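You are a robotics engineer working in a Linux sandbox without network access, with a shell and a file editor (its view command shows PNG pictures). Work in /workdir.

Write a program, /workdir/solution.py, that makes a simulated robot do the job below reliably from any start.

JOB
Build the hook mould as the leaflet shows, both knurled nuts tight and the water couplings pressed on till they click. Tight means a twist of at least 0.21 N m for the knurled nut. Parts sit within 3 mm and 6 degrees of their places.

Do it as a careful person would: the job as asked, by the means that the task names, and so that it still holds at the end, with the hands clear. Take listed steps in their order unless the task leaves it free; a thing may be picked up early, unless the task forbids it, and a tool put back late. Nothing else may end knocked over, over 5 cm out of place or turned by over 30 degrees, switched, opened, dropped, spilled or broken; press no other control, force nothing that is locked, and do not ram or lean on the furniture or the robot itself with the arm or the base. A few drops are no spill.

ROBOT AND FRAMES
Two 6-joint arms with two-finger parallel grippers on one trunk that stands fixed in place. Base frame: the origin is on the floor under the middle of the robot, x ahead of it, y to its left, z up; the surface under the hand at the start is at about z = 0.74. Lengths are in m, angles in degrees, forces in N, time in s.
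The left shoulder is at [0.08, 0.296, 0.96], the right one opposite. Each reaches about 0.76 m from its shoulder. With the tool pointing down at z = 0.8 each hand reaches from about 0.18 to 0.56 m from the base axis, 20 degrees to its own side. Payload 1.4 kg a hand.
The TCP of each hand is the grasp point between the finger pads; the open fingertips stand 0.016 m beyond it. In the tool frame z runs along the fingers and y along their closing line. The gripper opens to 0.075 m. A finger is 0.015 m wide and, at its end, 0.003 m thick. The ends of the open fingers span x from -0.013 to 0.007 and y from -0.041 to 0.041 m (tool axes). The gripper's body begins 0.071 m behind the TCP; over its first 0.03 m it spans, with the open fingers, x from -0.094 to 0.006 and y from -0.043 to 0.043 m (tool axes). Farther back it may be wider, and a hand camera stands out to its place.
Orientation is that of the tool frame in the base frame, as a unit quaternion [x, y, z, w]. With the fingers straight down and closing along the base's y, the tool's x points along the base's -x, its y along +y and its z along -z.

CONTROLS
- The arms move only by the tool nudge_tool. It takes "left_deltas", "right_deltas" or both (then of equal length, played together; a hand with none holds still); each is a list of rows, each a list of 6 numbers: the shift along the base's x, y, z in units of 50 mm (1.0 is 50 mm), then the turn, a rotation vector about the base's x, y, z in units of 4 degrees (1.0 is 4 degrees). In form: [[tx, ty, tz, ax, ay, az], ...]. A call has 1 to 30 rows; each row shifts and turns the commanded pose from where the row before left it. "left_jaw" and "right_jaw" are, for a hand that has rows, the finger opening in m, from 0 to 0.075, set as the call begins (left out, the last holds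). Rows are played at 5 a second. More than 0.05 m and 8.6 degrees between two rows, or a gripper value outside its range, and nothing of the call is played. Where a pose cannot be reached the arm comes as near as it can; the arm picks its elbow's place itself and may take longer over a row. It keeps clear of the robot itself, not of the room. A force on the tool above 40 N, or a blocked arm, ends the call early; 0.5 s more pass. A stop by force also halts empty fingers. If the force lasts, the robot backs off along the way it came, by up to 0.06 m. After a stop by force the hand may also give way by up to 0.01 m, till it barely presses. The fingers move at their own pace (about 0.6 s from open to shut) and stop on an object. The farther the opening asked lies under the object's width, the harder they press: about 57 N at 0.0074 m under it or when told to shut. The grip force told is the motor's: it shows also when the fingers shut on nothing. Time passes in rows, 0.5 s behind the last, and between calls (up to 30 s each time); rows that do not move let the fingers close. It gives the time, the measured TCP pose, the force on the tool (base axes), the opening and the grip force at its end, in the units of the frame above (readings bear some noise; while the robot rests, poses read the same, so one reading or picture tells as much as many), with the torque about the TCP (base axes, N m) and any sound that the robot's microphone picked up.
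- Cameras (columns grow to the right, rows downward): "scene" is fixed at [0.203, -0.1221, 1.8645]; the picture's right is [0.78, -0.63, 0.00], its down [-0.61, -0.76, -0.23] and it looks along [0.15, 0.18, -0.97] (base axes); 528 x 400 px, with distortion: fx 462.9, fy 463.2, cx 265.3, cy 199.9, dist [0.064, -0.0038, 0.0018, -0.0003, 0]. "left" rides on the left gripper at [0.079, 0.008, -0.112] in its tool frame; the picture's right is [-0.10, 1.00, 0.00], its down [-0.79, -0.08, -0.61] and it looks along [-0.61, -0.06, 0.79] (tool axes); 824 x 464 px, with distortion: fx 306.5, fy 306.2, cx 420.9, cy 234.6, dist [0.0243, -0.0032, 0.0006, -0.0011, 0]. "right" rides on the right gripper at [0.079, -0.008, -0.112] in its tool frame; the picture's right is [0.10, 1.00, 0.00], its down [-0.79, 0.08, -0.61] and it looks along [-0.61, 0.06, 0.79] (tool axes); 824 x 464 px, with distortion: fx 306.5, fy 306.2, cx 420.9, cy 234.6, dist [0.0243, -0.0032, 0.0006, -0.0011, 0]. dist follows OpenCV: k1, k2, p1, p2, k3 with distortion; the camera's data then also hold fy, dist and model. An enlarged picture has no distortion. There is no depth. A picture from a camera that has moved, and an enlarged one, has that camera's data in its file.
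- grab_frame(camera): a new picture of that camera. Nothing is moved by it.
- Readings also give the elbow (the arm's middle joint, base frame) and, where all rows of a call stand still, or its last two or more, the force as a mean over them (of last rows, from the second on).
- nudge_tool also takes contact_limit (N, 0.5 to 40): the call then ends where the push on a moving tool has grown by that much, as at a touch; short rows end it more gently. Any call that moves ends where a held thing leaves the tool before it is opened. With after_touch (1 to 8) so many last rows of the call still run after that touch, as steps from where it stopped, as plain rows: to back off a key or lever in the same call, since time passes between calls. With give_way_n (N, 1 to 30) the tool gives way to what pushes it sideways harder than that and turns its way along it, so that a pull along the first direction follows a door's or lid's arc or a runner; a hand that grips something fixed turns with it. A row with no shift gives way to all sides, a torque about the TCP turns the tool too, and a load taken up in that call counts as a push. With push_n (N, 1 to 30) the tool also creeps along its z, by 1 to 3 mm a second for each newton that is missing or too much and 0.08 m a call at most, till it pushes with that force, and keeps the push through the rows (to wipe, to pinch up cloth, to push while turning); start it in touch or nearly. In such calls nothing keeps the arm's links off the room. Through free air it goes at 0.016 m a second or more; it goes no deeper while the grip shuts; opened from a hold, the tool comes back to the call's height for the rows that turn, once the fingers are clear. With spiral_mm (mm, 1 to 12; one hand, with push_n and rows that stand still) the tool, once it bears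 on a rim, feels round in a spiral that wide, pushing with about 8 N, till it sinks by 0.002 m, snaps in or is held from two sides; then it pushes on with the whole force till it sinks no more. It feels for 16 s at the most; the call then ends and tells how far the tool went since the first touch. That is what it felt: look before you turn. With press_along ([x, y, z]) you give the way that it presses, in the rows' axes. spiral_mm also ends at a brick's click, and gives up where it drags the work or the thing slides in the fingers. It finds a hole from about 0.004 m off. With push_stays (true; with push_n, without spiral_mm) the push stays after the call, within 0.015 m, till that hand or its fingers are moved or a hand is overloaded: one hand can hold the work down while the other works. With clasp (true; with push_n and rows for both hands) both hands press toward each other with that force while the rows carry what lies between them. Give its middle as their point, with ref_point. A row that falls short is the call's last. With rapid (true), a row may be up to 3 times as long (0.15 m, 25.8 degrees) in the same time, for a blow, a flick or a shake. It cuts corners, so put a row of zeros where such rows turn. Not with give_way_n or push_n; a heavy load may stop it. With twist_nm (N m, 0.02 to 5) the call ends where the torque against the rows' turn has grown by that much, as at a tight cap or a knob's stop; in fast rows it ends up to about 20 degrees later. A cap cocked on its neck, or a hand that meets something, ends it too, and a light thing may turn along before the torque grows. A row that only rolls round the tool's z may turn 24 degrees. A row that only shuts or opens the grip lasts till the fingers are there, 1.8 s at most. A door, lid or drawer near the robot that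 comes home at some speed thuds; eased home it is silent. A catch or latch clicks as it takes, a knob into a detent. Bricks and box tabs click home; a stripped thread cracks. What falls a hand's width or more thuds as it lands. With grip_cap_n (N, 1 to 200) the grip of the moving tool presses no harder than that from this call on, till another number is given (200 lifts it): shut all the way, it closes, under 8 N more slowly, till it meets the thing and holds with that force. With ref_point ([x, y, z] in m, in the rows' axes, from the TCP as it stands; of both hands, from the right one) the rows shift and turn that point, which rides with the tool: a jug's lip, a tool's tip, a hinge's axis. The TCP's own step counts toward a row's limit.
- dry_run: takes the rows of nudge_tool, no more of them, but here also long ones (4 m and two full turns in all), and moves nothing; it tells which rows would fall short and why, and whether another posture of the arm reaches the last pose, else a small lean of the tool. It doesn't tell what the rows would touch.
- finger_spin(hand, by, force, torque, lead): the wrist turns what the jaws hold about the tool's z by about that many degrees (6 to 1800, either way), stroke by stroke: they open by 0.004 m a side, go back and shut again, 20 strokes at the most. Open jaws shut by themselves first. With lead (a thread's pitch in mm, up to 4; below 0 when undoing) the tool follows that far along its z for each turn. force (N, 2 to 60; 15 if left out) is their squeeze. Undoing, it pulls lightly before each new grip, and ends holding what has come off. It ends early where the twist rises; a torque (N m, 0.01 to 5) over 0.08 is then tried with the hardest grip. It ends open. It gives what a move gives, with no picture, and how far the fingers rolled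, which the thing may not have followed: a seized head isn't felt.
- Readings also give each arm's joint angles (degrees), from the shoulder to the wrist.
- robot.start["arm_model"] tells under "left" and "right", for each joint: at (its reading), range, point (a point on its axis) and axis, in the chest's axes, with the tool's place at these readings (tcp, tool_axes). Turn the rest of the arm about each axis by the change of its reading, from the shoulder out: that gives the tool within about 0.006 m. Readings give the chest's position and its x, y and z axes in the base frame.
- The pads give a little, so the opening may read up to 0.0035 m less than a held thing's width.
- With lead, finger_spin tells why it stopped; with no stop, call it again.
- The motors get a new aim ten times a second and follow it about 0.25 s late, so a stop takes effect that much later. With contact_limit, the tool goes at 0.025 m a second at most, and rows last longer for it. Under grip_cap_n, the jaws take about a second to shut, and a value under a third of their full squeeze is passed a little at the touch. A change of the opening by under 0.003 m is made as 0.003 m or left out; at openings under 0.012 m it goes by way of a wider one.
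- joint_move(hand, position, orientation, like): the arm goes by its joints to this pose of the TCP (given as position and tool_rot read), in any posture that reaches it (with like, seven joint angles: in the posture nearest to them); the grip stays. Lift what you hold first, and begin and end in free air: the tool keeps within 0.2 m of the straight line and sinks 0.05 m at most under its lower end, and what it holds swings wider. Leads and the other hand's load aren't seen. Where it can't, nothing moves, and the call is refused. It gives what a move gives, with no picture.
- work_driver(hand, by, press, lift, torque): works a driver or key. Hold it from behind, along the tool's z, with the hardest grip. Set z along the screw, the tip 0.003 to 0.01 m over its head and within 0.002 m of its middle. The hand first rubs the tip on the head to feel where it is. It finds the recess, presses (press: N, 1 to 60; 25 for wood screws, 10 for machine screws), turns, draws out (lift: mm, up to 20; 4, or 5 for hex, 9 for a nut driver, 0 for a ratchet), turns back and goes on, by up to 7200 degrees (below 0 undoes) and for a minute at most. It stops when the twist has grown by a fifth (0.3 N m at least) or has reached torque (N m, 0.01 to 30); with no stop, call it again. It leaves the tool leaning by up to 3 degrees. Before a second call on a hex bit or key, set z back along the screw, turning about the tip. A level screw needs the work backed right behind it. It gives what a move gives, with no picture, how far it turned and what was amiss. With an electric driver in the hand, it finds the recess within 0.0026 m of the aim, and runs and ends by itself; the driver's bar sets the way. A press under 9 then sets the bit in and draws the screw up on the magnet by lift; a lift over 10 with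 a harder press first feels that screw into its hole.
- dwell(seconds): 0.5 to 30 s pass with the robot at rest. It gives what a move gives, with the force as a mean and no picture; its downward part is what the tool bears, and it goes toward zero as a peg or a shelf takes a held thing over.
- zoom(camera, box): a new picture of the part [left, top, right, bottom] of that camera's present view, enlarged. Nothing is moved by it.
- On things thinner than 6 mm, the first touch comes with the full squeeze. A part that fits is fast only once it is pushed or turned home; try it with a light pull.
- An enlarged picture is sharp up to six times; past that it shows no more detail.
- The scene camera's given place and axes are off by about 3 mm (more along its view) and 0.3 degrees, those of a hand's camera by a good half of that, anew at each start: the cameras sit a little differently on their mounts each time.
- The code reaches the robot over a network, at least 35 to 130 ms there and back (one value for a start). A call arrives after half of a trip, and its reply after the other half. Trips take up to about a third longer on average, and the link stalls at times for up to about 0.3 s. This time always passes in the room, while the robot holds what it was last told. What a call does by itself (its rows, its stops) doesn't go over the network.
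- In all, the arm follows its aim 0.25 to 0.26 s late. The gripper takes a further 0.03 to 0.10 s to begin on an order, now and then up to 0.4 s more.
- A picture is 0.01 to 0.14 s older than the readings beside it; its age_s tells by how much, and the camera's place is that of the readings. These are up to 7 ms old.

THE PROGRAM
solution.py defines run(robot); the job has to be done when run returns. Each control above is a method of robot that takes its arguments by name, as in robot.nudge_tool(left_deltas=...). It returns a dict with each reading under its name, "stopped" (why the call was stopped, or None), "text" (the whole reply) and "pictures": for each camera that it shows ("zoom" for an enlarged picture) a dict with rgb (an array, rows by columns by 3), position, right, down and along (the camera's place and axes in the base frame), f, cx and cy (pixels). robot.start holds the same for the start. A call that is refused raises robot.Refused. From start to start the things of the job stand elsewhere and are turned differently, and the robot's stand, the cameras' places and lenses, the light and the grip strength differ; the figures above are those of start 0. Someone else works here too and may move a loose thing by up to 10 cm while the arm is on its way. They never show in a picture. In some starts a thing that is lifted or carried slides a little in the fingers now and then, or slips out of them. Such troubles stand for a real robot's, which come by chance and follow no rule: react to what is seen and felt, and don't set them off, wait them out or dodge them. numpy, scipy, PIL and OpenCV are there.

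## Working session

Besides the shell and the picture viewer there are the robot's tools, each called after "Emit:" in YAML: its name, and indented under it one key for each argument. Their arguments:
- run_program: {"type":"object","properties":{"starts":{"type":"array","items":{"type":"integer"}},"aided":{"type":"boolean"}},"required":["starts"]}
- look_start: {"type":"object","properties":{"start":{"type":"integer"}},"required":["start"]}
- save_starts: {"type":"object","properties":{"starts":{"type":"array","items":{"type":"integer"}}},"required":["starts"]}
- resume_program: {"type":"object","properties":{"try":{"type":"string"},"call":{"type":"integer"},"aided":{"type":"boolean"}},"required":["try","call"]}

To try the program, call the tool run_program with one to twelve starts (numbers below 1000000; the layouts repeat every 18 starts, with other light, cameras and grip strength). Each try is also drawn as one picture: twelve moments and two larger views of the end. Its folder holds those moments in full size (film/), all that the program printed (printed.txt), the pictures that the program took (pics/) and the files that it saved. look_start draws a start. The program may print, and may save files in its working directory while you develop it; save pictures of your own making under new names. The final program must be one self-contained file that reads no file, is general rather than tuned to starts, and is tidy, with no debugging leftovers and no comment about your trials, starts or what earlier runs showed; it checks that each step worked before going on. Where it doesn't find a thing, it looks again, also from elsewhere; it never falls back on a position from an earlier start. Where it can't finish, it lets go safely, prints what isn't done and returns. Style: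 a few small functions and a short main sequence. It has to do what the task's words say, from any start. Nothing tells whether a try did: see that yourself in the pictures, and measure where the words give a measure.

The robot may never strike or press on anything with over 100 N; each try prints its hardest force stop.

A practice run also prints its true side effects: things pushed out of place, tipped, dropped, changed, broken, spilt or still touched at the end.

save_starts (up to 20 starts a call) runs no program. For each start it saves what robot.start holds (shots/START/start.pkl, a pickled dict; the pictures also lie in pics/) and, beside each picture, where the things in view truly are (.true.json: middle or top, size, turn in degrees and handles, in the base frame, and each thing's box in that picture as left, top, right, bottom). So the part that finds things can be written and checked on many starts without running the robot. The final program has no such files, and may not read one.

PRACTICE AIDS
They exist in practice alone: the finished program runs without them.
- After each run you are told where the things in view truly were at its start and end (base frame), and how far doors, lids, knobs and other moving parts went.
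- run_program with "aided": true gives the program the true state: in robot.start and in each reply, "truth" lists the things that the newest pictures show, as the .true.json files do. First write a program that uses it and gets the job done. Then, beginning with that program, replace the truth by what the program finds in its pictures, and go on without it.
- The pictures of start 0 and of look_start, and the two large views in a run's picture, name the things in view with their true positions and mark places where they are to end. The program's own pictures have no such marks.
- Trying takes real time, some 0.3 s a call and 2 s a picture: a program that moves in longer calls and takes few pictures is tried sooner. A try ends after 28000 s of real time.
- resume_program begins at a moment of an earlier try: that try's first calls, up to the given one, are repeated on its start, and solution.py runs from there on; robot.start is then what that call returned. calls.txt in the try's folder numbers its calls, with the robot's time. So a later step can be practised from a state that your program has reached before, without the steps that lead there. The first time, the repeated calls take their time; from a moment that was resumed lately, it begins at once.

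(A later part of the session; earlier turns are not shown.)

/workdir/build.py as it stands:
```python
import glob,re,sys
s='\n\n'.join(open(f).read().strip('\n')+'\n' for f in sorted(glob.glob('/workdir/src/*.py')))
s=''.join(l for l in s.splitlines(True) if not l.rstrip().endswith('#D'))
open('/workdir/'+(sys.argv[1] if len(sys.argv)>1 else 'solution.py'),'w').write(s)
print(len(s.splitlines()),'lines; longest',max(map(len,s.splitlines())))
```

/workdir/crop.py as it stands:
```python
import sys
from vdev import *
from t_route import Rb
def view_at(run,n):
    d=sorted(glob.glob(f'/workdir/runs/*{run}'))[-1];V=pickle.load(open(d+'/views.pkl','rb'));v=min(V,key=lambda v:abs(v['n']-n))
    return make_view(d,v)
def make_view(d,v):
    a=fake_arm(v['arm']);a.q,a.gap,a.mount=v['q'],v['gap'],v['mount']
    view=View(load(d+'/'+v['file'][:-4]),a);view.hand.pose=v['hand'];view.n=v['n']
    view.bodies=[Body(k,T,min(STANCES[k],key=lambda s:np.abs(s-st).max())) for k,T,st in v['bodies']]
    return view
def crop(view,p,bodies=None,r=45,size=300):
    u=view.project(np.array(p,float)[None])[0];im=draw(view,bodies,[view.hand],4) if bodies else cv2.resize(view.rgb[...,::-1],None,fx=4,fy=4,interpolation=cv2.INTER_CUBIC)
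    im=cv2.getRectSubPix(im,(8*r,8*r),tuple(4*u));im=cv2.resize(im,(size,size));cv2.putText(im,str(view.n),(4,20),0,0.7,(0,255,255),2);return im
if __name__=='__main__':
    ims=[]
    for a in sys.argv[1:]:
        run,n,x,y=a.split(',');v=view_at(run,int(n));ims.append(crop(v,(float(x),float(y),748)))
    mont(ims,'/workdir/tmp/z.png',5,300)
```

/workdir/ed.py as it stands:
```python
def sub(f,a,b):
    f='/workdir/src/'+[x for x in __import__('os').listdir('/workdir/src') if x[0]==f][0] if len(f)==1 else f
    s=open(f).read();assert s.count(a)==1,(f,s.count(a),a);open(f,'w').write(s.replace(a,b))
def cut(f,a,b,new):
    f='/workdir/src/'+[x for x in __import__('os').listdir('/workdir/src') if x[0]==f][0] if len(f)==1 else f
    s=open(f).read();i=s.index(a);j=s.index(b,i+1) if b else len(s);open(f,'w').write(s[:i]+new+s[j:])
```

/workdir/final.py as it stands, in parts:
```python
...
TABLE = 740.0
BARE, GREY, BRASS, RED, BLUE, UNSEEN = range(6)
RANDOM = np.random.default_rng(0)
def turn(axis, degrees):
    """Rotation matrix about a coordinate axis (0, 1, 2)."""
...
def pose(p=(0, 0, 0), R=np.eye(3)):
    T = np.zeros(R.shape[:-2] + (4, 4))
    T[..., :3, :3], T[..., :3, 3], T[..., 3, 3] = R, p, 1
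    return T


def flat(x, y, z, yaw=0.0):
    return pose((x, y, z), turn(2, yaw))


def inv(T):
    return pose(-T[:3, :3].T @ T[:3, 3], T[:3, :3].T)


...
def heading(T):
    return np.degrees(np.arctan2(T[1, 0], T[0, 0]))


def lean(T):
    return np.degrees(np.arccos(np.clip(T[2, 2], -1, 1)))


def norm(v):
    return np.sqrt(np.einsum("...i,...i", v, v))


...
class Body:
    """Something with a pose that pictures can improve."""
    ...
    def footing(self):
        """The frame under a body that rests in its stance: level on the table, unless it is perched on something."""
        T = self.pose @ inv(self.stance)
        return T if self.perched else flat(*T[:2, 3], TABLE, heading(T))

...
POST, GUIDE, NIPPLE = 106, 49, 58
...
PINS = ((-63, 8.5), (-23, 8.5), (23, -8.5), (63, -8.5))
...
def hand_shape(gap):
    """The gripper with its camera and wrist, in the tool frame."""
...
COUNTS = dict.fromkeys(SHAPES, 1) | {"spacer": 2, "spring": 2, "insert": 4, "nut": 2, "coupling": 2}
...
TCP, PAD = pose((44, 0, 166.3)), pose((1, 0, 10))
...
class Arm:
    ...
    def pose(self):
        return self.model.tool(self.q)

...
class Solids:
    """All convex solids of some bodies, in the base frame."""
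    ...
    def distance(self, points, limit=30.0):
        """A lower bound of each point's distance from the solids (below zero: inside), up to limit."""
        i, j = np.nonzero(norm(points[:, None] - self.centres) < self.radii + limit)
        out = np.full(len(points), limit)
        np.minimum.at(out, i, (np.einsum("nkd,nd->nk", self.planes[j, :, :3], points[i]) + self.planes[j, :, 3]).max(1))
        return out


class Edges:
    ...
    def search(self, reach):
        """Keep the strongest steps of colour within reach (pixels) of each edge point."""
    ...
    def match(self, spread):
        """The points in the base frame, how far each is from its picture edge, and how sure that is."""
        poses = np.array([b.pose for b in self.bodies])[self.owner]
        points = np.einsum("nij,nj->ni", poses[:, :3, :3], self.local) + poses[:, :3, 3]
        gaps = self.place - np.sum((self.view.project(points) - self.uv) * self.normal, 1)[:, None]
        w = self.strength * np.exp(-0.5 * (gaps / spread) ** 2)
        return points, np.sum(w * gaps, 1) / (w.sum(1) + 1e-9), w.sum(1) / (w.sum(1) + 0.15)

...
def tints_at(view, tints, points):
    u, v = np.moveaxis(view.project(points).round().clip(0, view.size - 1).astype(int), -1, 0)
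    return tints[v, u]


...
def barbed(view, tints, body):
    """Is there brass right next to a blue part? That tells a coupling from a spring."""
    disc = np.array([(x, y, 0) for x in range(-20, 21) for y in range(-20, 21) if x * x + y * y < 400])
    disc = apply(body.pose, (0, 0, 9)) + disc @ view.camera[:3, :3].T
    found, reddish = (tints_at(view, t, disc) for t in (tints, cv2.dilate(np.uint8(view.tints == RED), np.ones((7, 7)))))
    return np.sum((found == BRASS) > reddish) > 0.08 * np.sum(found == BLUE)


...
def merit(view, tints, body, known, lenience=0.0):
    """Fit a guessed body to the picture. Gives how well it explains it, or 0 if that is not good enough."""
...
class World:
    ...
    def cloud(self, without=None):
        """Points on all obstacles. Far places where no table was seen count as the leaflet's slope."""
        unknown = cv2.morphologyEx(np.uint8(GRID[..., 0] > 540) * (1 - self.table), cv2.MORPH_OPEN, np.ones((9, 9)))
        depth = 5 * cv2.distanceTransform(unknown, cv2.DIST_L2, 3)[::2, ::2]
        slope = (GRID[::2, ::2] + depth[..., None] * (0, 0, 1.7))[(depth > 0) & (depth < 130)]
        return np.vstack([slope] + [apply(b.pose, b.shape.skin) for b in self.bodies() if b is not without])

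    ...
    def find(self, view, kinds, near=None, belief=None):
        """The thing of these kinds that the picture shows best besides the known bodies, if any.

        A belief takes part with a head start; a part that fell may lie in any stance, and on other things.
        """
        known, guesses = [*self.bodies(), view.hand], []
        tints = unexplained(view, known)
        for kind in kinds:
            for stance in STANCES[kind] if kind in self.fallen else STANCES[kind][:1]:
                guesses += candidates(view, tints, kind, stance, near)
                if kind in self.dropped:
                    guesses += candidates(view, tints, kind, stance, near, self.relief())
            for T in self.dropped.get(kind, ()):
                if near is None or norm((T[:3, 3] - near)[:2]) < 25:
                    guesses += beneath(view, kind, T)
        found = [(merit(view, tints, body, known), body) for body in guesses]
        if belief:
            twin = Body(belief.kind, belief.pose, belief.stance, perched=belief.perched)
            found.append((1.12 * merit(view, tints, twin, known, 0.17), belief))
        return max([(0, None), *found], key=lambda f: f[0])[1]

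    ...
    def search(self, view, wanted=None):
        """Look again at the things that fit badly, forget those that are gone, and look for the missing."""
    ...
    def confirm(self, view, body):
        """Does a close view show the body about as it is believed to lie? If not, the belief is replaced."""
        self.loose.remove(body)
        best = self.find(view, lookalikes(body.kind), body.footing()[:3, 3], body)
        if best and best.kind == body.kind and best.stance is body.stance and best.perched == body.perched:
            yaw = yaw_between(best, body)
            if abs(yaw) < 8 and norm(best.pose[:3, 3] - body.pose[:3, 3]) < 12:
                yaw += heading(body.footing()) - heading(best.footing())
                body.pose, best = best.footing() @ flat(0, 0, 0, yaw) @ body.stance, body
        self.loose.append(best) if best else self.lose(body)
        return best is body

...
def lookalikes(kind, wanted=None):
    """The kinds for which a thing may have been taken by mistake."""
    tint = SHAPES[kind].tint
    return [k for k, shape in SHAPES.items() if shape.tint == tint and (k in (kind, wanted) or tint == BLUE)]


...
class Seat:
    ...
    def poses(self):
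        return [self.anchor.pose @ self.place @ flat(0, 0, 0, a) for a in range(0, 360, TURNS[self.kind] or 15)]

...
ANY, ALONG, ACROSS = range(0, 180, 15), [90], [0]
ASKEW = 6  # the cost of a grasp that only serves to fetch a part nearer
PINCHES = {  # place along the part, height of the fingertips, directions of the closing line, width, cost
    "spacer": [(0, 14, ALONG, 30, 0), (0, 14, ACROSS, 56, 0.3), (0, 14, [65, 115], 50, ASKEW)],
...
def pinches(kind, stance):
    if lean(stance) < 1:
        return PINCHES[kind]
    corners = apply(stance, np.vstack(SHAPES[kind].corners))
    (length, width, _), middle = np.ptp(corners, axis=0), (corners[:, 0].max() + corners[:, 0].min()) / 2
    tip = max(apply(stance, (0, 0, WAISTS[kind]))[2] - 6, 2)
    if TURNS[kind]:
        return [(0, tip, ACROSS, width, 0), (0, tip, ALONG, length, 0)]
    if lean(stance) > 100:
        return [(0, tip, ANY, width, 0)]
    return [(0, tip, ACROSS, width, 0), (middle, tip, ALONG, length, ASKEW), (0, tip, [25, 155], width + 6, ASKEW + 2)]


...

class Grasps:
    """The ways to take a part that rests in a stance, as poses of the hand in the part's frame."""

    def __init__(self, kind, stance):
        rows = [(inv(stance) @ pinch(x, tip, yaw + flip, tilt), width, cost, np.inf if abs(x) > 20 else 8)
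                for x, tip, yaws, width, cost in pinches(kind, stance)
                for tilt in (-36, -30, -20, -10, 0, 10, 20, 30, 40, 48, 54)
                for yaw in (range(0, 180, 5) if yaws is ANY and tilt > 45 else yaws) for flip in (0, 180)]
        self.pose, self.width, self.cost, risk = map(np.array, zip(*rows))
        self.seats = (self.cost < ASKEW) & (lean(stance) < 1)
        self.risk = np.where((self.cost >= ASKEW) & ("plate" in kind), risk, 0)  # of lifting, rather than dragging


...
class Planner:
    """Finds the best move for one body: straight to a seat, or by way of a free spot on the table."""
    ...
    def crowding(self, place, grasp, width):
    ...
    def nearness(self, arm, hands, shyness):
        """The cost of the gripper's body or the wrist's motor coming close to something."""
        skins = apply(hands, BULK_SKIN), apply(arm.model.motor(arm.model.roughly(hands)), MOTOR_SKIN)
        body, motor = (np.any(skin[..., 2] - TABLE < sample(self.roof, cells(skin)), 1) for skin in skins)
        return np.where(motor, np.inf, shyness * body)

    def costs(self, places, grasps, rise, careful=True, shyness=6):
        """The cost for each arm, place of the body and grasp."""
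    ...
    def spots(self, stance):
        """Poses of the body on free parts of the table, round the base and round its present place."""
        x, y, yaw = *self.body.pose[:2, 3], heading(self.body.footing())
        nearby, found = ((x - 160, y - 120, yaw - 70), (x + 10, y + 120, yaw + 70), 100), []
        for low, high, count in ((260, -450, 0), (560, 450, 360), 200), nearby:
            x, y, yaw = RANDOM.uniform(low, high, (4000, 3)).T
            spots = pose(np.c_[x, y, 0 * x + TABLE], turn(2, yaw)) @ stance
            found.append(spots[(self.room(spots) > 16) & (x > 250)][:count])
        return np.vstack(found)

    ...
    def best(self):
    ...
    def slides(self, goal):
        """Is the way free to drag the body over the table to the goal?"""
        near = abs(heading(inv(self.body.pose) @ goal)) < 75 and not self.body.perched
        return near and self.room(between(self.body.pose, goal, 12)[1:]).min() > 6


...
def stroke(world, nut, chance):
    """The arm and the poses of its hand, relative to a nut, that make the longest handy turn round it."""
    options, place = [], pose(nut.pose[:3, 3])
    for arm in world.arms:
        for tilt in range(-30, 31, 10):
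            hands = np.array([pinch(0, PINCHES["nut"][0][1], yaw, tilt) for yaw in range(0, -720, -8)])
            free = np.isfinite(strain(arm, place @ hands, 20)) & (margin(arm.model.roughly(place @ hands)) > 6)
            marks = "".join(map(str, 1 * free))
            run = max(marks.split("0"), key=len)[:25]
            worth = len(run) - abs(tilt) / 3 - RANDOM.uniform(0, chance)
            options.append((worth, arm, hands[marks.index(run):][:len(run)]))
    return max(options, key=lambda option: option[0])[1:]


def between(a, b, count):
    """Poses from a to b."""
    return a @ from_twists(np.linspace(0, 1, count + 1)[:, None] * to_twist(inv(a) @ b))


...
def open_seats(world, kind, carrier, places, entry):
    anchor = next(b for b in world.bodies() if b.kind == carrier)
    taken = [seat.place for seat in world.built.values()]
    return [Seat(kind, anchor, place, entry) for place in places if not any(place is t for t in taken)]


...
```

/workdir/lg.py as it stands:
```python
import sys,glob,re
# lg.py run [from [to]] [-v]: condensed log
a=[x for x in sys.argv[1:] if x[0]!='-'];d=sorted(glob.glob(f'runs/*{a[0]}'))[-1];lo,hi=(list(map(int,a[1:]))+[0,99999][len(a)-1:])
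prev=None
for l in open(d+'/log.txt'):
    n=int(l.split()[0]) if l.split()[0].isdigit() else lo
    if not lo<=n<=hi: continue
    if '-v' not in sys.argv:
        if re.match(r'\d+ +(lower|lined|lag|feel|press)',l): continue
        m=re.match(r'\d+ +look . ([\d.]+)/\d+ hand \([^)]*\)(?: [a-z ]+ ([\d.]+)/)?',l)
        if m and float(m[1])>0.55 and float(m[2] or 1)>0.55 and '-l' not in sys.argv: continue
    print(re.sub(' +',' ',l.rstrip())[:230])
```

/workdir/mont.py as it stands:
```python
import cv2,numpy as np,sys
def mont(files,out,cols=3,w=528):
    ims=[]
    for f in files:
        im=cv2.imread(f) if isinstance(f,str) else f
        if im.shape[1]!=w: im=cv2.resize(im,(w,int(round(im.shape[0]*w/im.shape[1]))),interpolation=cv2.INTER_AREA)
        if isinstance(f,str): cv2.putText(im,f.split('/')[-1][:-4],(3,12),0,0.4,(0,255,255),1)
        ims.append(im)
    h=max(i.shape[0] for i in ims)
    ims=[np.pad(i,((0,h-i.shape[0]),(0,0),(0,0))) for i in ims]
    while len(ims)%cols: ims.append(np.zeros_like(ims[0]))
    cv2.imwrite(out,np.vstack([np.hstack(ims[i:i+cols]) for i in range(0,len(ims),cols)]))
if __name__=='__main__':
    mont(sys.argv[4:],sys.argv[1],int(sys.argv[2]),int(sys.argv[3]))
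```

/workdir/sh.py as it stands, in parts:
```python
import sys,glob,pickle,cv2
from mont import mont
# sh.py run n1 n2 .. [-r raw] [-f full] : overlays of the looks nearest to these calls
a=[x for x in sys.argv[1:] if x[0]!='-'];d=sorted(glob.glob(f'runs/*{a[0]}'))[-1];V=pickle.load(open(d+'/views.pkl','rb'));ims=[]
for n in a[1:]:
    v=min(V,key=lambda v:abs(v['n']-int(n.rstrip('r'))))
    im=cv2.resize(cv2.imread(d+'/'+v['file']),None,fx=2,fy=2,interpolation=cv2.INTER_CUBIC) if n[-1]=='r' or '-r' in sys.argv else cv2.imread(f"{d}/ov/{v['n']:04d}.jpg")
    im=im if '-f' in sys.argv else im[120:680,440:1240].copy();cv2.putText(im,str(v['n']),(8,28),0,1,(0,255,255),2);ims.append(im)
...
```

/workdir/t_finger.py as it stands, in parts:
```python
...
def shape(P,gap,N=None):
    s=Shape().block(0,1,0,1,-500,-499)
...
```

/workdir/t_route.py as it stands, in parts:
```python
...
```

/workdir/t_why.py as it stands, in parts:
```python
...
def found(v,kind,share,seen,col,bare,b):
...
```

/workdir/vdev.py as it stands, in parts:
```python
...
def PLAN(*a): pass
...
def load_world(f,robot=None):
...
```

```bash
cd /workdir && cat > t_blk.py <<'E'
from t_route import *
w=load_world('runs/051_start307/w_116.pkl',Rb)
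w2=load_world('runs/051_start307/w_114.pkl',Rb)
print([b.kind for b in w.loose if 'eje' in b.kind],[b.kind for b in w2.loose if 'eje' in b.kind])
E
python t_blk.py; python lg.py 051_start307 100 120 -v | cut -c1-170 | head -20; python lg.py 051_start310 535 790 | cut -c1-150 | head -50
```

```text
[] []
100 lower 3.50 (1.1 4.4)
101 lower -4 (1.2 0.1)
102 press 2.00 (1.7 0.3)
103 press 4.00 (1.6 0.2)
104 press 6.00 (1.3 0.1)
105 ended 1.50
109 astray 0.41 0.70 (-0.1 4.4 -0.5 -0.1 -0.4 -0.3)
109 look l 0.72/1322 hand (0.2 4.4 1.0 0.2 -0.7 -0.3) spacer 0.80/91 true(0.7 -0.6 -0.3 -0.4 -0.8)
109 seated 0.80 0.77 (-0.0 0.7 0.3 -0.7 -0.4 -0.6)
109 MARK ejector plate t=152 cpu=20
109 PLAN left ejector plate (522.5 16.8) cost 12.40 w 50 tilt 30 to (295.4 215.0) stage 0>0 tilt 30
111 look l 0.64/826 hand (-3.2 5.9 1.4 -0.3 -0.0 0.0) ejector plate 0.17/148 true(23.7 19.4 -0.5 -0.1 0.0) ejector plate:0.17
111 PRINT the ejector plate is not where it was
114 MARK ejector plate t=162 cpu=21
114 PRINT there is no way to take the ejector plate
114 MARK ejector plate t=162 cpu=21
116 look l 0.74/1282 hand (-1.1 1.2 -0.2 -0.2 -0.1 -0.2)
116 PRINT there is no way to take the ejector plate
116 MARK ejector plate t=167 cpu=22
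118 look l 0.73/1212 hand (-0.5 -0.1 -0.0 0.1 -0.0 0.0)
540 MARK cover plate t=799 cpu=72
540 PLAN left cover plate (348.1 -155.8) cost 1.76 w 56.00 tilt 20 to (510.1 97.3) tilt 20
543 look l 0.59/273 hand (0.1 1.1 -0.9 -0.1 -0.0 -0.1) cover plate 0.46/128 true(-1.9 -67.2 0.0 -0.8 0.0)
545 look l 0.57/261 hand (0.2 0.8 -0.5 -0.1 -0.0 -0.1) cover plate 0.43/137 true(-1.9 -67.2 0.0 -0.8 0.0) cover plate:0.43
550 look l 0.54/264 hand (0.4 -0.2 0.3 0.0 0.1 0.0) cover plate 0.35/137 true(-2.9 -67.2 0.0 0.2 0.0) cover plate:0.35
555 look l 0.58/555 hand (1.1 0.8 -2.3 -0.2 0.1 0.1) cover plate 0.13/136 true(-1.8 -70.0 1.3 0.3 0.4) cover plate:0.13
558 look l 0.38/258 hand (-0.1 -0.3 -0.7 -0.0 0.0 0.0) cover plate 0.10/136 true(-3.7 -72.1 -1.2 -0.2 0.6) cover plate:0.10
558 look l 0.38/257 hand (-1.4 0.2 -3.9 -0.5 0.5 0.6) cover plate 0.10/136 true(-3.7 -72.1 -1.2 -0.2 0.6) cover plate:0.10
562 look l 0.39/282 hand (1.2 0.4 -1.2 -0.2 0.2 -0.5) cover plate 0.10/137 true(-3.6 -70.9 -1.3 -0.0 0.9) nut:0.00 cover plate:0.10
562 look l 0.39/283 hand (1.4 0.3 -1.4 -0.2 0.3 -0.6) cover plate 0.10/137 true(-3.6 -70.9 -1.3 -0.0 0.9) nut:0.00 cover plate:0.10
567 rub 0.80 4.82 25.02
568 ended 25.56
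571 look l 0.42/265 hand (0.1 0.9 -5.6 -0.8 0.8 -0.0) cover plate 0.13/137 true(-3.4 -71.3 -0.8 0.1 0.8) cover plate:0.13
571 look l 0.42/266 hand (-0.1 0.8 -5.8 -0.9 0.9 -0.1) cover plate 0.13/137 true(-3.4 -71.3 -0.8 0.1 0.8) cover plate:0.13
573 look l 0.40/283 hand (1.0 0.3 -2.7 -0.4 0.5 -0.5) cover plate 0.12/137 true(-3.2 -71.3 -0.6 -0.0 0.9) nut:0.01 cover plate:0.12
573 look l 0.40/283 hand (0.9 0.2 -2.8 -0.4 0.6 -0.5) cover plate 0.12/137 true(-3.2 -71.3 -0.6 -0.0 0.9) nut:0.01 cover plate:0.12
577 rub 0.80 3.36 26.19
578 rub 1.10 6.53 26.33
579 ended 26.66
582 look l 0.53/470 hand (-2.3 -1.0 1.2 0.1 0.0 -0.0) cover plate 0.12/137 true(-4.0 -73.7 -0.3 0.0 0.4) cover plate:0.12
585 look l 0.41/257 hand (-0.2 -0.0 -1.7 -0.4 0.0 0.2) cover plate 0.13/137 true(-2.0 -68.8 -0.4 -0.0 0.9) cover plate:0.13
585 look l 0.42/263 hand (2.4 1.9 -8.0 -1.1 0.7 0.0) cover plate 0.13/137 true(-2.0 -68.8 -0.4 -0.0 0.9) cover plate:0.13
588 look l 0.39/279 hand (3.2 1.0 -2.4 -0.3 0.2 -0.5) cover plate 0.15/137 true(-2.4 -68.6 -0.5 0.1 0.9) nut:0.01 cover plate:0.15
588 look l 0.39/282 hand (3.4 0.8 -2.6 -0.3 0.3 -0.5) cover plate 0.15/137 true(-2.4 -68.6 -0.5 0.1 0.9) nut:0.01 cover plate:0.15
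594 rub 0.80 4.91 22.64
595 ended 22.00
598 look l 0.43/267 hand (2.0 0.8 -5.8 -0.8 0.7 -0.2) cover plate 0.16/136 true(-3.1 -69.3 0.1 -0.3 1.6) cover plate:0.16
598 look l 0.43/272 hand (2.0 0.7 -6.1 -0.9 0.8 -0.3) cover plate 0.16/136 true(-3.1 -69.3 0.1 -0.3 1.6) cover plate:0.16
602 look l 0.39/285 hand (2.9 0.3 -4.2 -0.5 0.8 -0.7) cover plate 0.14/136 true(-3.3 -69.6 -0.3 0.0 0.7) nut:0.08 bush:0.08 cover plate:0.14
602 look l 0.39/285 hand (3.0 0.2 -4.3 -0.6 0.9 -0.8) cover plate 0.14/136 true(-3.3 -69.6 -0.3 0.0 0.7) nut:0.09 bush:0.07 cover plate:0.14
607 rub 0.80 6.24 22.40
608 ended 23.68
609 PRINT the cover plate does not go in
613 look l 0.47/292 hand (1.3 -2.1 2.0 0.1 0.3 0.1) cover plate 0.17/137 true(-5.8 -66.8 -0.6 -0.3 1.1) cover plate:0.17
622 look l 0.59/276 hand (-0.5 -0.5 -0.0 0.0 -0.0 0.1) cover plate 0.45/133 true(-2.5 -67.5 0.0 0.3 0.0) cover plate:0.45
622 MARK cover plate t=911 cpu=83
622 PLAN left cover plate (349.9 -156.9) cost 3.79 w 56.00 tilt 20 to (510.1 97.3) tilt 20
624 look l 0.59/277 hand (0.2 0.3 -0.2 -0.0 0.0 -0.0) cover plate 0.46/130 true(-1.6 -67.1 0.0 0.1 0.0)
627 look l 0.56/261 hand (0.0 0.5 -0.3 -0.0 -0.0 -0.0) cover plate 0.42/138 true(-1.6 -67.1 0.0 0.1 0.0) cover plate:0.42
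631 look l 0.53/261 hand (0.1 -0.1 0.3 -0.0 0.1 0.0) cover plate 0.33/137 true(-1.6 -67.1 0.0 0.1 0.0) cover plate:0.33
636 look l 0.63/548 hand (0.2 0.3 -1.3 -0.1 0.1 0.1) cover plate 0.32/140 true(-1.9 -70.0 1.4 -0.2 0.1) cover plate:0.32
640 look l 0.51/251 hand (-0.3 0.2 -1.2 -0.1 0.0 0.1) cover plate 0.34/140 true(-1.9 -69.9 -0.8 0.2 0.8) cover plate:0.34
642 look l 0.51/273 hand (0.4 -0.3 0.4 0.1 0.1 -0.0) cover plate 0.33/140 true(-2.3 -69.7 -1.3 -0.2 0.6) cover plate:0.33
647 rub 0.80 5.52 24.62
648 ended 25.10
651 look l 0.52/268 hand (-0.2 0.1 -0.9 -0.1 0.0 0.1) cover plate 0.33/140 true(-2.1 -70.9 -2.4 -0.2 0.6) cover plate:0.33
656 look l 0.49/275 hand (-0.1 0.0 -0.6 -0.1 0.0 0.1) cover plate 0.32/140 true(-2.5 -71.6 -1.8 0.1 0.9) cover plate:0.32
658 look l 0.49/277 hand (-0.0 0.0 -0.4 -0.1 0.0 0.1) cover plate 0.32/140 true(-2.4 -71.3 -2.5 0.1 0.8) cover plate:0.32
662 rub 0.80 4.22 26.01
663 rub 1.10 7.22 25.06
```

```bash
cd /workdir && python lg.py 051_start310 505 546 -v | cut -c1-150 | head -30; python lg.py 051_start310 700 740 | cut -c1-150 | head; python sh.py 051_start310 540 543 550 558 -f >/dev/null 2>&1
```

```text
505 lag (0.3 4.4 2.0 -1.2 -5.5 0.8) (-16.3 48.6 73.0 50.0 31.2 71.5)
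505 press 13.33 (3.0 -1.7)
506 lag (0.3 6.7 3.0 0.1 -8.2 1.0) (-16.4 48.6 73.4 49.6 30.7 71.3)
506 press 20.00 (4.0 -3.8)
507 ended 0.68
511 look l 0.77/913 hand (-0.8 -1.0 0.2 0.2 0.1 0.1) runner bar 0.77/55 true(-0.7 -0.3 -0.0 -0.3 -1.2)
511 seated 0.77 0.57 (0.2 0.1 0.2 0.5 1.0 0.2)
511 MARK cover plate t=756 cpu=66
511 PLAN right cover plate (643.8 -225.4) cost 7.78 w 56.00 tilt 40 to (344.1 -162.7) stage 0>0 tilt 40
514 look r 0.27/111 hand (0.5 0.2 0.1 -0.0 0.1 -0.0) cover plate 0.30/111 true(-2.4 -2.9 0.0 -1.4 0.0) cover plate:0.30
517 look r 0.71/122 hand (0.7 0.2 -0.0 0.0 0.2 -0.1) cover plate 0.78/122 true(-2.3 4.6 0.0 -0.4 0.0)
526 look r 0.72/124 hand (0.0 -0.1 -0.3 0.0 0.1 -0.0) cover plate 0.79/124 true(-2.1 2.7 0.0 0.3 0.0)
531 feel 0.79 [np.float64(0.77)] (-0.2 0.1 0.4 0.1 -1.2 0.1)
531 look r 0.66/439 hand (2.2 -1.4 0.8 0.2 0.2 0.0) cover plate 0.77/123 true(-1.3 1.7 -1.0 -0.3 0.4) pocket plate:0.40 bush:0.23
533 lower 3 (0.7 3.2)
534 lower 0 (0.5 2.1)
535 lower -3 (2.3 0.7)
536 lower -11 (8.2 0.0)
540 look r 0.68/529 hand (1.2 -1.1 1.8 0.1 0.2 -0.2) cover plate 0.81/121 true(-0.5 1.5 0.0 -0.6 0.0)
540 MARK cover plate t=799 cpu=72
540 PLAN left cover plate (348.1 -155.8) cost 1.76 w 56.00 tilt 20 to (510.1 97.3) tilt 20
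543 look l 0.59/273 hand (0.1 1.1 -0.9 -0.1 -0.0 -0.1) cover plate 0.46/128 true(-1.9 -67.2 0.0 -0.8 0.0)
545 look l 0.57/261 hand (0.2 0.8 -0.5 -0.1 -0.0 -0.1) cover plate 0.43/137 true(-1.9 -67.2 0.0 -0.8 0.0) cover plate:0.43
700 ended 24.29
701 PRINT the cover plate does not go in
704 look l 0.33/300 hand (-1.0 -0.6 -0.7 -0.1 -0.0 0.2) cover plate 0.33/140 true(-5.5 -67.5 -2.9 -0.2 0.5) ring:0.41 bush:0.25 cover plate:0.33
704 look l 0.33/299 hand (-0.4 -2.2 -2.3 -0.1 0.6 0.5) cover plate 0.33/140 true(-5.5 -67.5 -2.9 -0.2 0.5) ring:0.40 bush:0.26 cover plate:0.33
712 look l 0.58/276 hand (0.2 -0.3 0.3 0.1 0.0 0.0) cover plate 0.45/133 true(-1.8 -67.7 0.0 -0.1 0.0)
712 MARK cover plate t=1020 cpu=91
712 PLAN right cover plate (348.2 -158.7) cost 4.58 w 56.00 tilt 0 to (351.7 -144.2) stage 0>0 tilt 0
715 look r 0.54/374 hand (0.8 -1.8 -1.2 0.3 -0.1 0.2) cover plate 0.38/135 true(-1.8 -67.7 0.0 -0.1 0.0) wooden block:0.32 cover plate:0.38
715 PRINT the cover plate is not where it was
718 MARK cover plate t=1040 cpu=97
```

View /workdir/tmp/z.png

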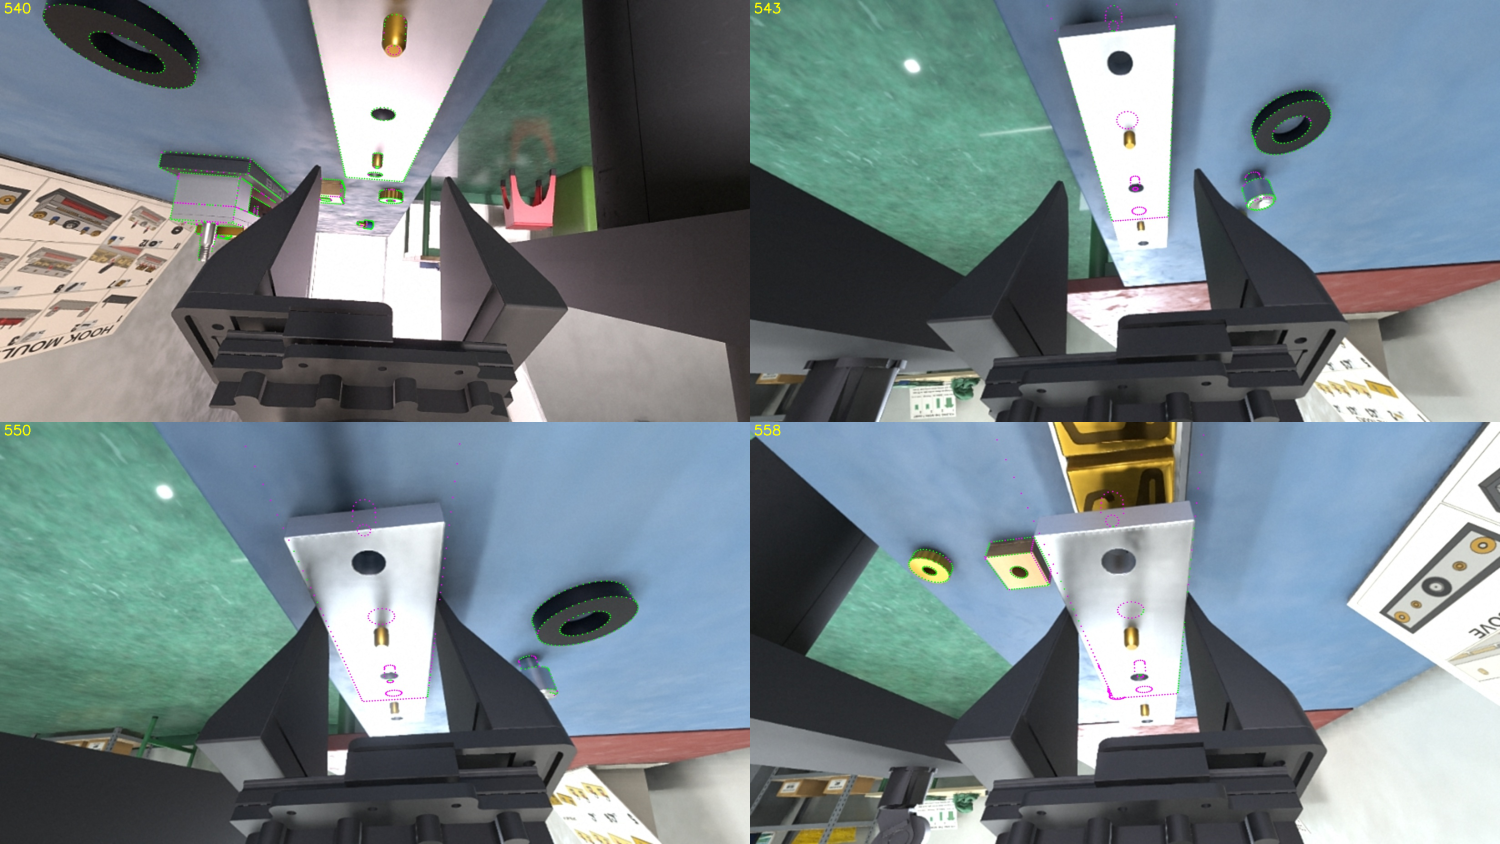

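```bash
cd /workdir && python - <<'E'
import glob,re,collections
D=collections.defaultdict(list)
for f in sorted(glob.glob('runs/0[45][0147]_*/log.txt')):
    kind=None
    for l in open(f):
        m=re.match(r'\d+ PLAN \w+ (\w+ plate)',l)
        if m: kind=m[1];k=0
        elif ' PLAN ' in l: kind=None
        m=kind and re.search(r'look \w (\S+)/\S+ hand \(.*?\) '+kind+r' (\S+)/(\d+) true\((\S+) (\S+)',l)
        if m:
            k+=1
            if k==1 and float(m[2])>0.38: D[kind].append((float(m[2]),round((float(m[4])**2+float(m[5])**2)**.5),f[5:17]))
for k,v in D.items(): print(k,len(v),sorted(v)[:12])
E
cat > t_blk.py <<'E'
from t_route import *
w=load_world('runs/051_start307/w_116.pkl',Rb)
b=Body('ejector plate',flat(522.5+23.7,16.8+19.4,740,92+heading(w.base.pose)+95));w.loose.append(b)
print(w.base.pose[:2,3],heading(w.base.pose),[(x.kind,x.pose[:2,3].round()) for x in w.loose if norm(x.pose[:2,3]-b.pose[:2,3])<250])
seats=open_seats(w,*STEPS[1]);G=Grasps(b.kind,b.stance);p=Planner(w,b,seats[0].poses(),50)
c0=p.costs(b.pose[None],G,HOVER,False)
for k in np.argsort(c0,axis=None)[:16]:
    a,_,n=np.unravel_index(k,c0.shape);H=b.pose@G.pose[n];arm=w.arms[a]
    hand=Body('hand',H,shape=hand_shape(round(G.width[n]+8)));d=Solids([hand]).distance(p.cloud,10);i=d.argmin()
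    print(arm.name,round(c0[a,0,n],1),'w',G.width[n],'tilt',round(180-lean(H)),'yaw',round(heading(H)),'near',p.nearness(arm,H[None],6),'crowd',round(p.crowding(b.pose,G.pose[n],G.width[n]),1),'closest',d[i].round(1),p.cloud[i])
print(p.best().cost)
E
python t_blk.py
```

```text
ejector plate 128 [(0.4, 15, '041_start204'), (0.44, 5, '047_start253'), (0.49, 3, '041_start204'), (0.51, 3, '041_start204'), (0.51, 4, '047_start253'), (0.71, 1, '047_start260'), (0.73, 0, '041_start202'), (0.73, 1, '050_start272'), (0.74, 1, '047_start267'), (0.74, 1, '050_start274'), (0.74, 1, '051_start319'), (0.74, 2, '047_start266')]
pocket plate 77 [(0.43, 7, '047_start253'), (0.47, 3, '051_start306'), (0.48, 4, '051_start312'), (0.48, 7, '050_start284'), (0.52, 1, '041_start206'), (0.53, 1, '047_start260'), (0.54, 5, '050_start280'), (0.57, 2, '044_start240'), (0.61, 2, '050_start289'), (0.62, 3, '050_start285'), (0.63, 3, '047_start252'), (0.64, 1, '041_start209')]
cover plate 82 [(0.44, 4, '051_start316'), (0.46, 67, '051_start310'), (0.46, 67, '051_start310'), (0.52, 3, '050_start285'), (0.52, 4, '047_start259'), (0.68, 3, '041_start213'), (0.69, 2, '047_start267'), (0.72, 2, '047_start267'), (0.73, 4, '050_start277'), (0.76, 1, '050_start289'), (0.77, 0, '044_start240'), (0.8, 3, '047_start254')]
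[410.6  -2.4] 81.41236982592683 [('cover plate', array([ 527., -211.])), ('wooden block', array([320., -29.])), ('insert', array([530., 168.])), ('runner bar', array([628., -92.])), ('spring', array([ 635., -195.])), ('pocket plate', array([612., 109.])), ('coupling', array([466., 270.])), ('ejector plate', array([546.,  36.]))]
left 1.2 w 53 tilt 40 yaw 158 near [6.] crowd inf closest -10 [423.7  98.  836.5]
left 1.7 w 53 tilt 48 yaw 158 near [6.] crowd inf closest -11 [423.3  97.3 823. ]
left 2.1 w 53 tilt 54 yaw 158 near [6.] crowd inf closest -11 [400.5  97.7 786. ]
right 3.7 w 53 tilt 54 yaw 158 near [6.] crowd inf closest -11 [400.5  97.7 786. ]
left 9.6 w 53 tilt 30 yaw 158 near [6.] crowd inf closest -3 [421.4 101.2 836.5]
left 14.0 w 50 tilt 54 yaw 88 near [6.] crowd inf closest -2 [530.6 191.8 755.5]
left inf w 50 tilt 30 yaw 88 near [0.] crowd inf closest -4 [579.7  -6.3 756. ]
left inf w 50 tilt 36 yaw 88 near [6.] crowd inf closest -5 [580.2 -11.2 754.4]
left inf w 50 tilt 0 yaw 88 near [0.] crowd inf closest 0 [580.4  15.5 755.5]
left inf w 50 tilt 0 yaw -92 near [0.] crowd inf closest 0 [581.   30.5 755.6]
left inf w 50 tilt 10 yaw 88 near [0.] crowd inf closest 0 [581.   30.5 755.6]
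left inf w 50 tilt 10 yaw -92 near [0.] crowd inf closest 0 [581.   30.5 755.6]
left inf w 50 tilt 20 yaw 88 near [0.] crowd inf closest 0 [580.1   5.9 753. ]
left inf w 50 tilt 20 yaw -92 near [0.] crowd inf closest 0 [582.   59.3 753.6]
left inf w 50 tilt 10 yaw 88 near [0.] crowd inf closest 0 [580.4  13.4 754.1]
left inf w 50 tilt 36 yaw -92 near [6.] crowd inf closest -7 [584.9 100.5 756. ]
inf
```

```bash
cd /workdir && python - <<'E'
import glob,re,collections,math
out=[]
for f in sorted(glob.glob('runs/0[45][0147]_*/log.txt')):
    kind=None;slip=set()
    for l in open(f):
        m=re.match(r'\d+ PLAN \w+ ([a-z ]+) \((\S+) (\S+)\)',l)
        if m: kind=m[1];k=0;p=float(m[2]),float(m[3]);continue
        if 'PRINT' in l and kind and 'where it was' not in l: slip.add(kind)
        m=kind and re.search(r'look \w (\S+)/\S+ hand \(.*?\) '+kind+r' (\S+)/(\d+) true\((\S+) (\S+) (\S+) (\S+)',l)
        if m:
            k+=1;dx,dy=float(m[4]),float(m[5])
            if k==1 and 15<math.hypot(dx,dy)<110 and kind not in slip and kind not in('coupling',):
                x,y=p[0]+dx,p[1]+dy;out.append((kind,round(math.hypot(dx,dy)),round(float(m[7])),round(x),round(y),round(math.hypot(x-60,abs(y)-300)),round(math.hypot(p[0]-60,abs(p[1])-300))));slip.add(kind)
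for o in sorted(out): print(*o,end=' | ')
print(len(out),len(glob.glob('runs/0[45][0147]_*/log.txt')))
E
```

```text
bush 63 0 315 -311 255 217 | cover plate 18 -16 564 -409 516 500 | cover plate 18 16 490 -185 445 456 | cover plate 25 -22 567 -293 507 486 | cover plate 39 -38 578 -265 519 488 | cover plate 67 -1 346 -223 296 322 | ejector plate 29 0 563 5 583 560 | ejector plate 31 0 546 36 553 542 | ejector plate 43 0 482 -39 496 491 | ejector plate 59 -1 489 -30 507 463 | ejector plate 66 0 584 8 600 584 | insert 73 -10 227 -510 268 202 | spacer 88 -3 220 -470 233 213 | spacer 89 2 653 252 595 576 | spacer 91 9 414 84 415 407 | spacer 92 -1 370 179 333 246 | 16 61
```

```bash
cd /workdir && cat > tmp/e5.py <<'E'
import sys,re;sys.path.insert(0,'/workdir')
from ed import *
cut('g','PINCHES = {','BULK =','''MIDDLE = (0, 0)
PINCHES = {  # place on the part, height of the fingertips, directions of the closing line, width, cost
    "spacer": [(MIDDLE, 14, ALONG, 30, 0), (MIDDLE, 14, ACROSS, 56, 0.3), (MIDDLE, 14, [65, 115], 50, ASKEW)],
    "ejector plate": [(MIDDLE, 2.5, ACROSS, 50, 0), (MIDDLE, 20, [69.7], 53, ASKEW),
                      *((pin, 24, range(0, 180, 30), 4, ASKEW + 5) for pin in PINS)],
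    "pocket plate": [(MIDDLE, 3, ACROSS, 56, 0), (MIDDLE, 11.3, ALONG, 21, ASKEW)],
    "cover plate": [(MIDDLE, 2.5, ACROSS, 56, 0), *(((k * NIPPLE, 0), 13.5, ANY, 7.2, ASKEW) for k in (1, -1))],
    "insert": [(MIDDLE, 8.5, ACROSS, 48, 0), (MIDDLE, 8.5, ALONG, 36, 1.5),
               (MIDDLE, 6, [68, 112], 55, ASKEW), (MIDDLE, 6, [20, 160], 62, ASKEW)],
    "runner bar": [(MIDDLE, 8.5, ACROSS, 48, 0), (MIDDLE, 8.5, ALONG, 14, 1.5),
                   (MIDDLE, 6, [50, 70, 110, 130], 45, ASKEW)],
    "spring": [(MIDDLE, 7, ANY, 15.6, 0)],
    "nut": [(MIDDLE, 3.5, ANY, 29.4, 0)],
    "bush": [(MIDDLE, 15, ANY, 22, 0)],
    "ring": [(MIDDLE, 2.5, ANY, 46, 0)],
    "coupling": [(MIDDLE, 4, ANY, 18, 0)],
}
''')
cut('g','''        return [(0, tip, ACROSS, width, 0), (0, tip, ALONG, length, 0)]''','class Grasps','''        return [(MIDDLE, tip, ACROSS, width, 0), (MIDDLE, tip, ALONG, length, 0)]
    if lean(stance) > 100:
        return [(MIDDLE, tip, ANY, width, 0)]
    return [(MIDDLE, tip, ACROSS, width, 0), ((middle, 0), tip, ALONG, length, ASKEW),
            (MIDDLE, tip, [25, 155], width + 6, ASKEW + 2)]


def pinch(place, tip, yaw, tilt):
    """The hand's pose with the lowest corner of its fingers at the height `tip`."""
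    return flat(*place, tip + 6 * np.abs(turn(1, tilt)[2]).sum(), yaw) @ pose(R=turn(1, 180 - tilt)) @ inv(PAD)


''')
sub('g','''pinch(x, tip, yaw + flip, tilt), width, cost, np.inf if abs(x) > 20 else 8)
                for x, tip,''','''pinch(place, tip, yaw + flip, tilt), width, cost, np.inf if abs(place[0]) > 20 else 8)
                for place, tip,''')
sub('g','pinch(0, PINCHES["nut"][0][1], yaw, tilt)','pinch(*PINCHES["nut"][0][:2], yaw, tilt)')
cut('g','''        x, y, yaw = *self.body.pose[:2, 3], heading''','''        return np.vstack(found)''','''        here, found = np.r_[self.body.pose[:2, 3], heading(self.body.footing())], []
        for low, high, count, room in (((260, -450, 0), (560, 450, 360), 200, 16),
                                       (here - (160, 120, 70), here + (10, 120, 70), 100, 16),
                                       (here - (80, 60, 12), here + (0, 60, 12), 20, 10)):
            x, y, yaw = RANDOM.uniform(low, high, (4000, 3)).T
            spots = pose(np.c_[x, y, 0 * x + TABLE], turn(2, yaw)) @ stance
            found.append(spots[(self.room(spots) > room) & (x > 250)][:count])
''')
sub('g','''        return near and self.room(between(self.body.pose, goal, 12)[1:]).min() > 6''','''        return near and np.all(self.room(between(self.body.pose, goal, 12)) >= np.minimum(2 * np.arange(13), 6))''')
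sub('f','''        best = self.find(view, lookalikes(body.kind), body.footing()[:3, 3], body)
        if best and best.kind''','''        doubtful = COUNTS[body.kind] == 1 and (body.share or 0) < 0.6
        best = self.find(view, lookalikes(body.kind), None if doubtful else body.footing()[:3, 3], body)
        if best and best.kind''')
sub('f','''            found.append((1.12 * merit(view, tints, twin, known, 0.17), belief))''','''            lenience = 0.17 if belief.shape.high[0] < 50 else 0.05  # a long plate's sides fit even when it has slid
            found.append((1.12 * merit(view, tints, twin, known, lenience), belief))''')
sub('e','''    found, reddish = (tints_at(view, t, disc) for t in (tints, cv2.dilate(np.uint8(view.tints == RED), np.ones((7, 7)))))
    return np.sum((found == BRASS) > reddish)''','''    found, reddish = tints_at(view, tints, disc), cv2.dilate(np.uint8(view.tints == RED), np.ones((7, 7)))
    return np.sum((found == BRASS) > tints_at(view, reddish, disc))''')
E
python tmp/e5.py && python build.py final.py && cat >> t_blk.py <<'E'
t=time.time();m=Planner(w,b,seats[0].poses(),50).best();print(m.cost,m.arm.name,m.width,m.drags,m.goal[:2,3],heading(m.goal),heading(b.pose),180-lean(b.pose@m.grasp),time.time()-t)
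E
python t_blk.py | tail -2; cat t_conf.py | head -30
```

```text
1854 lines; longest 120
inf
inf left 50 False [410.6  -2.4] 81.41236982592683 -91.58763017407318 35.99999999999997 0.40683722496032715
from crop import *
import vdev
def FOUND(view,kind,share,seen,colour,bare,body): print('    ',kind,f'stance {lean(body.stance):.0f} perched {body.perched} share {share:.2f} seen {seen:.0f} colour {colour:.2f} bare {bare:.2f}',body.pose[:3,3],round(heading(body.footing())))
vdev.FOUND=FOUND
ims=[]
for a in sys.argv[1:]:
    run,n,kind,*xy=a.split(',');v=view_at(run,int(n));bs=[b for b in v.bodies if b.kind==kind]
    b=min(bs,key=lambda b:norm(b.pose[:3,3]-v.hand.pose[:3,3]));known=[x for x in v.bodies if x is not b]+[v.hand];un=unexplained(v,known)
    print(run,v.n,b.pose[:3,3],'merit',merit(v,un,Body(b.kind,b.pose,b.stance),known,.17))
    im=draw(v,v.bodies,[v.hand],2)[120:680,440:1240];ims+=[im.copy(),cv2.resize(PAL[un],None,fx=2,fy=2,interpolation=0)[120:680,440:1240].copy()]
mont(ims,'tmp/z.png',4,420)
```

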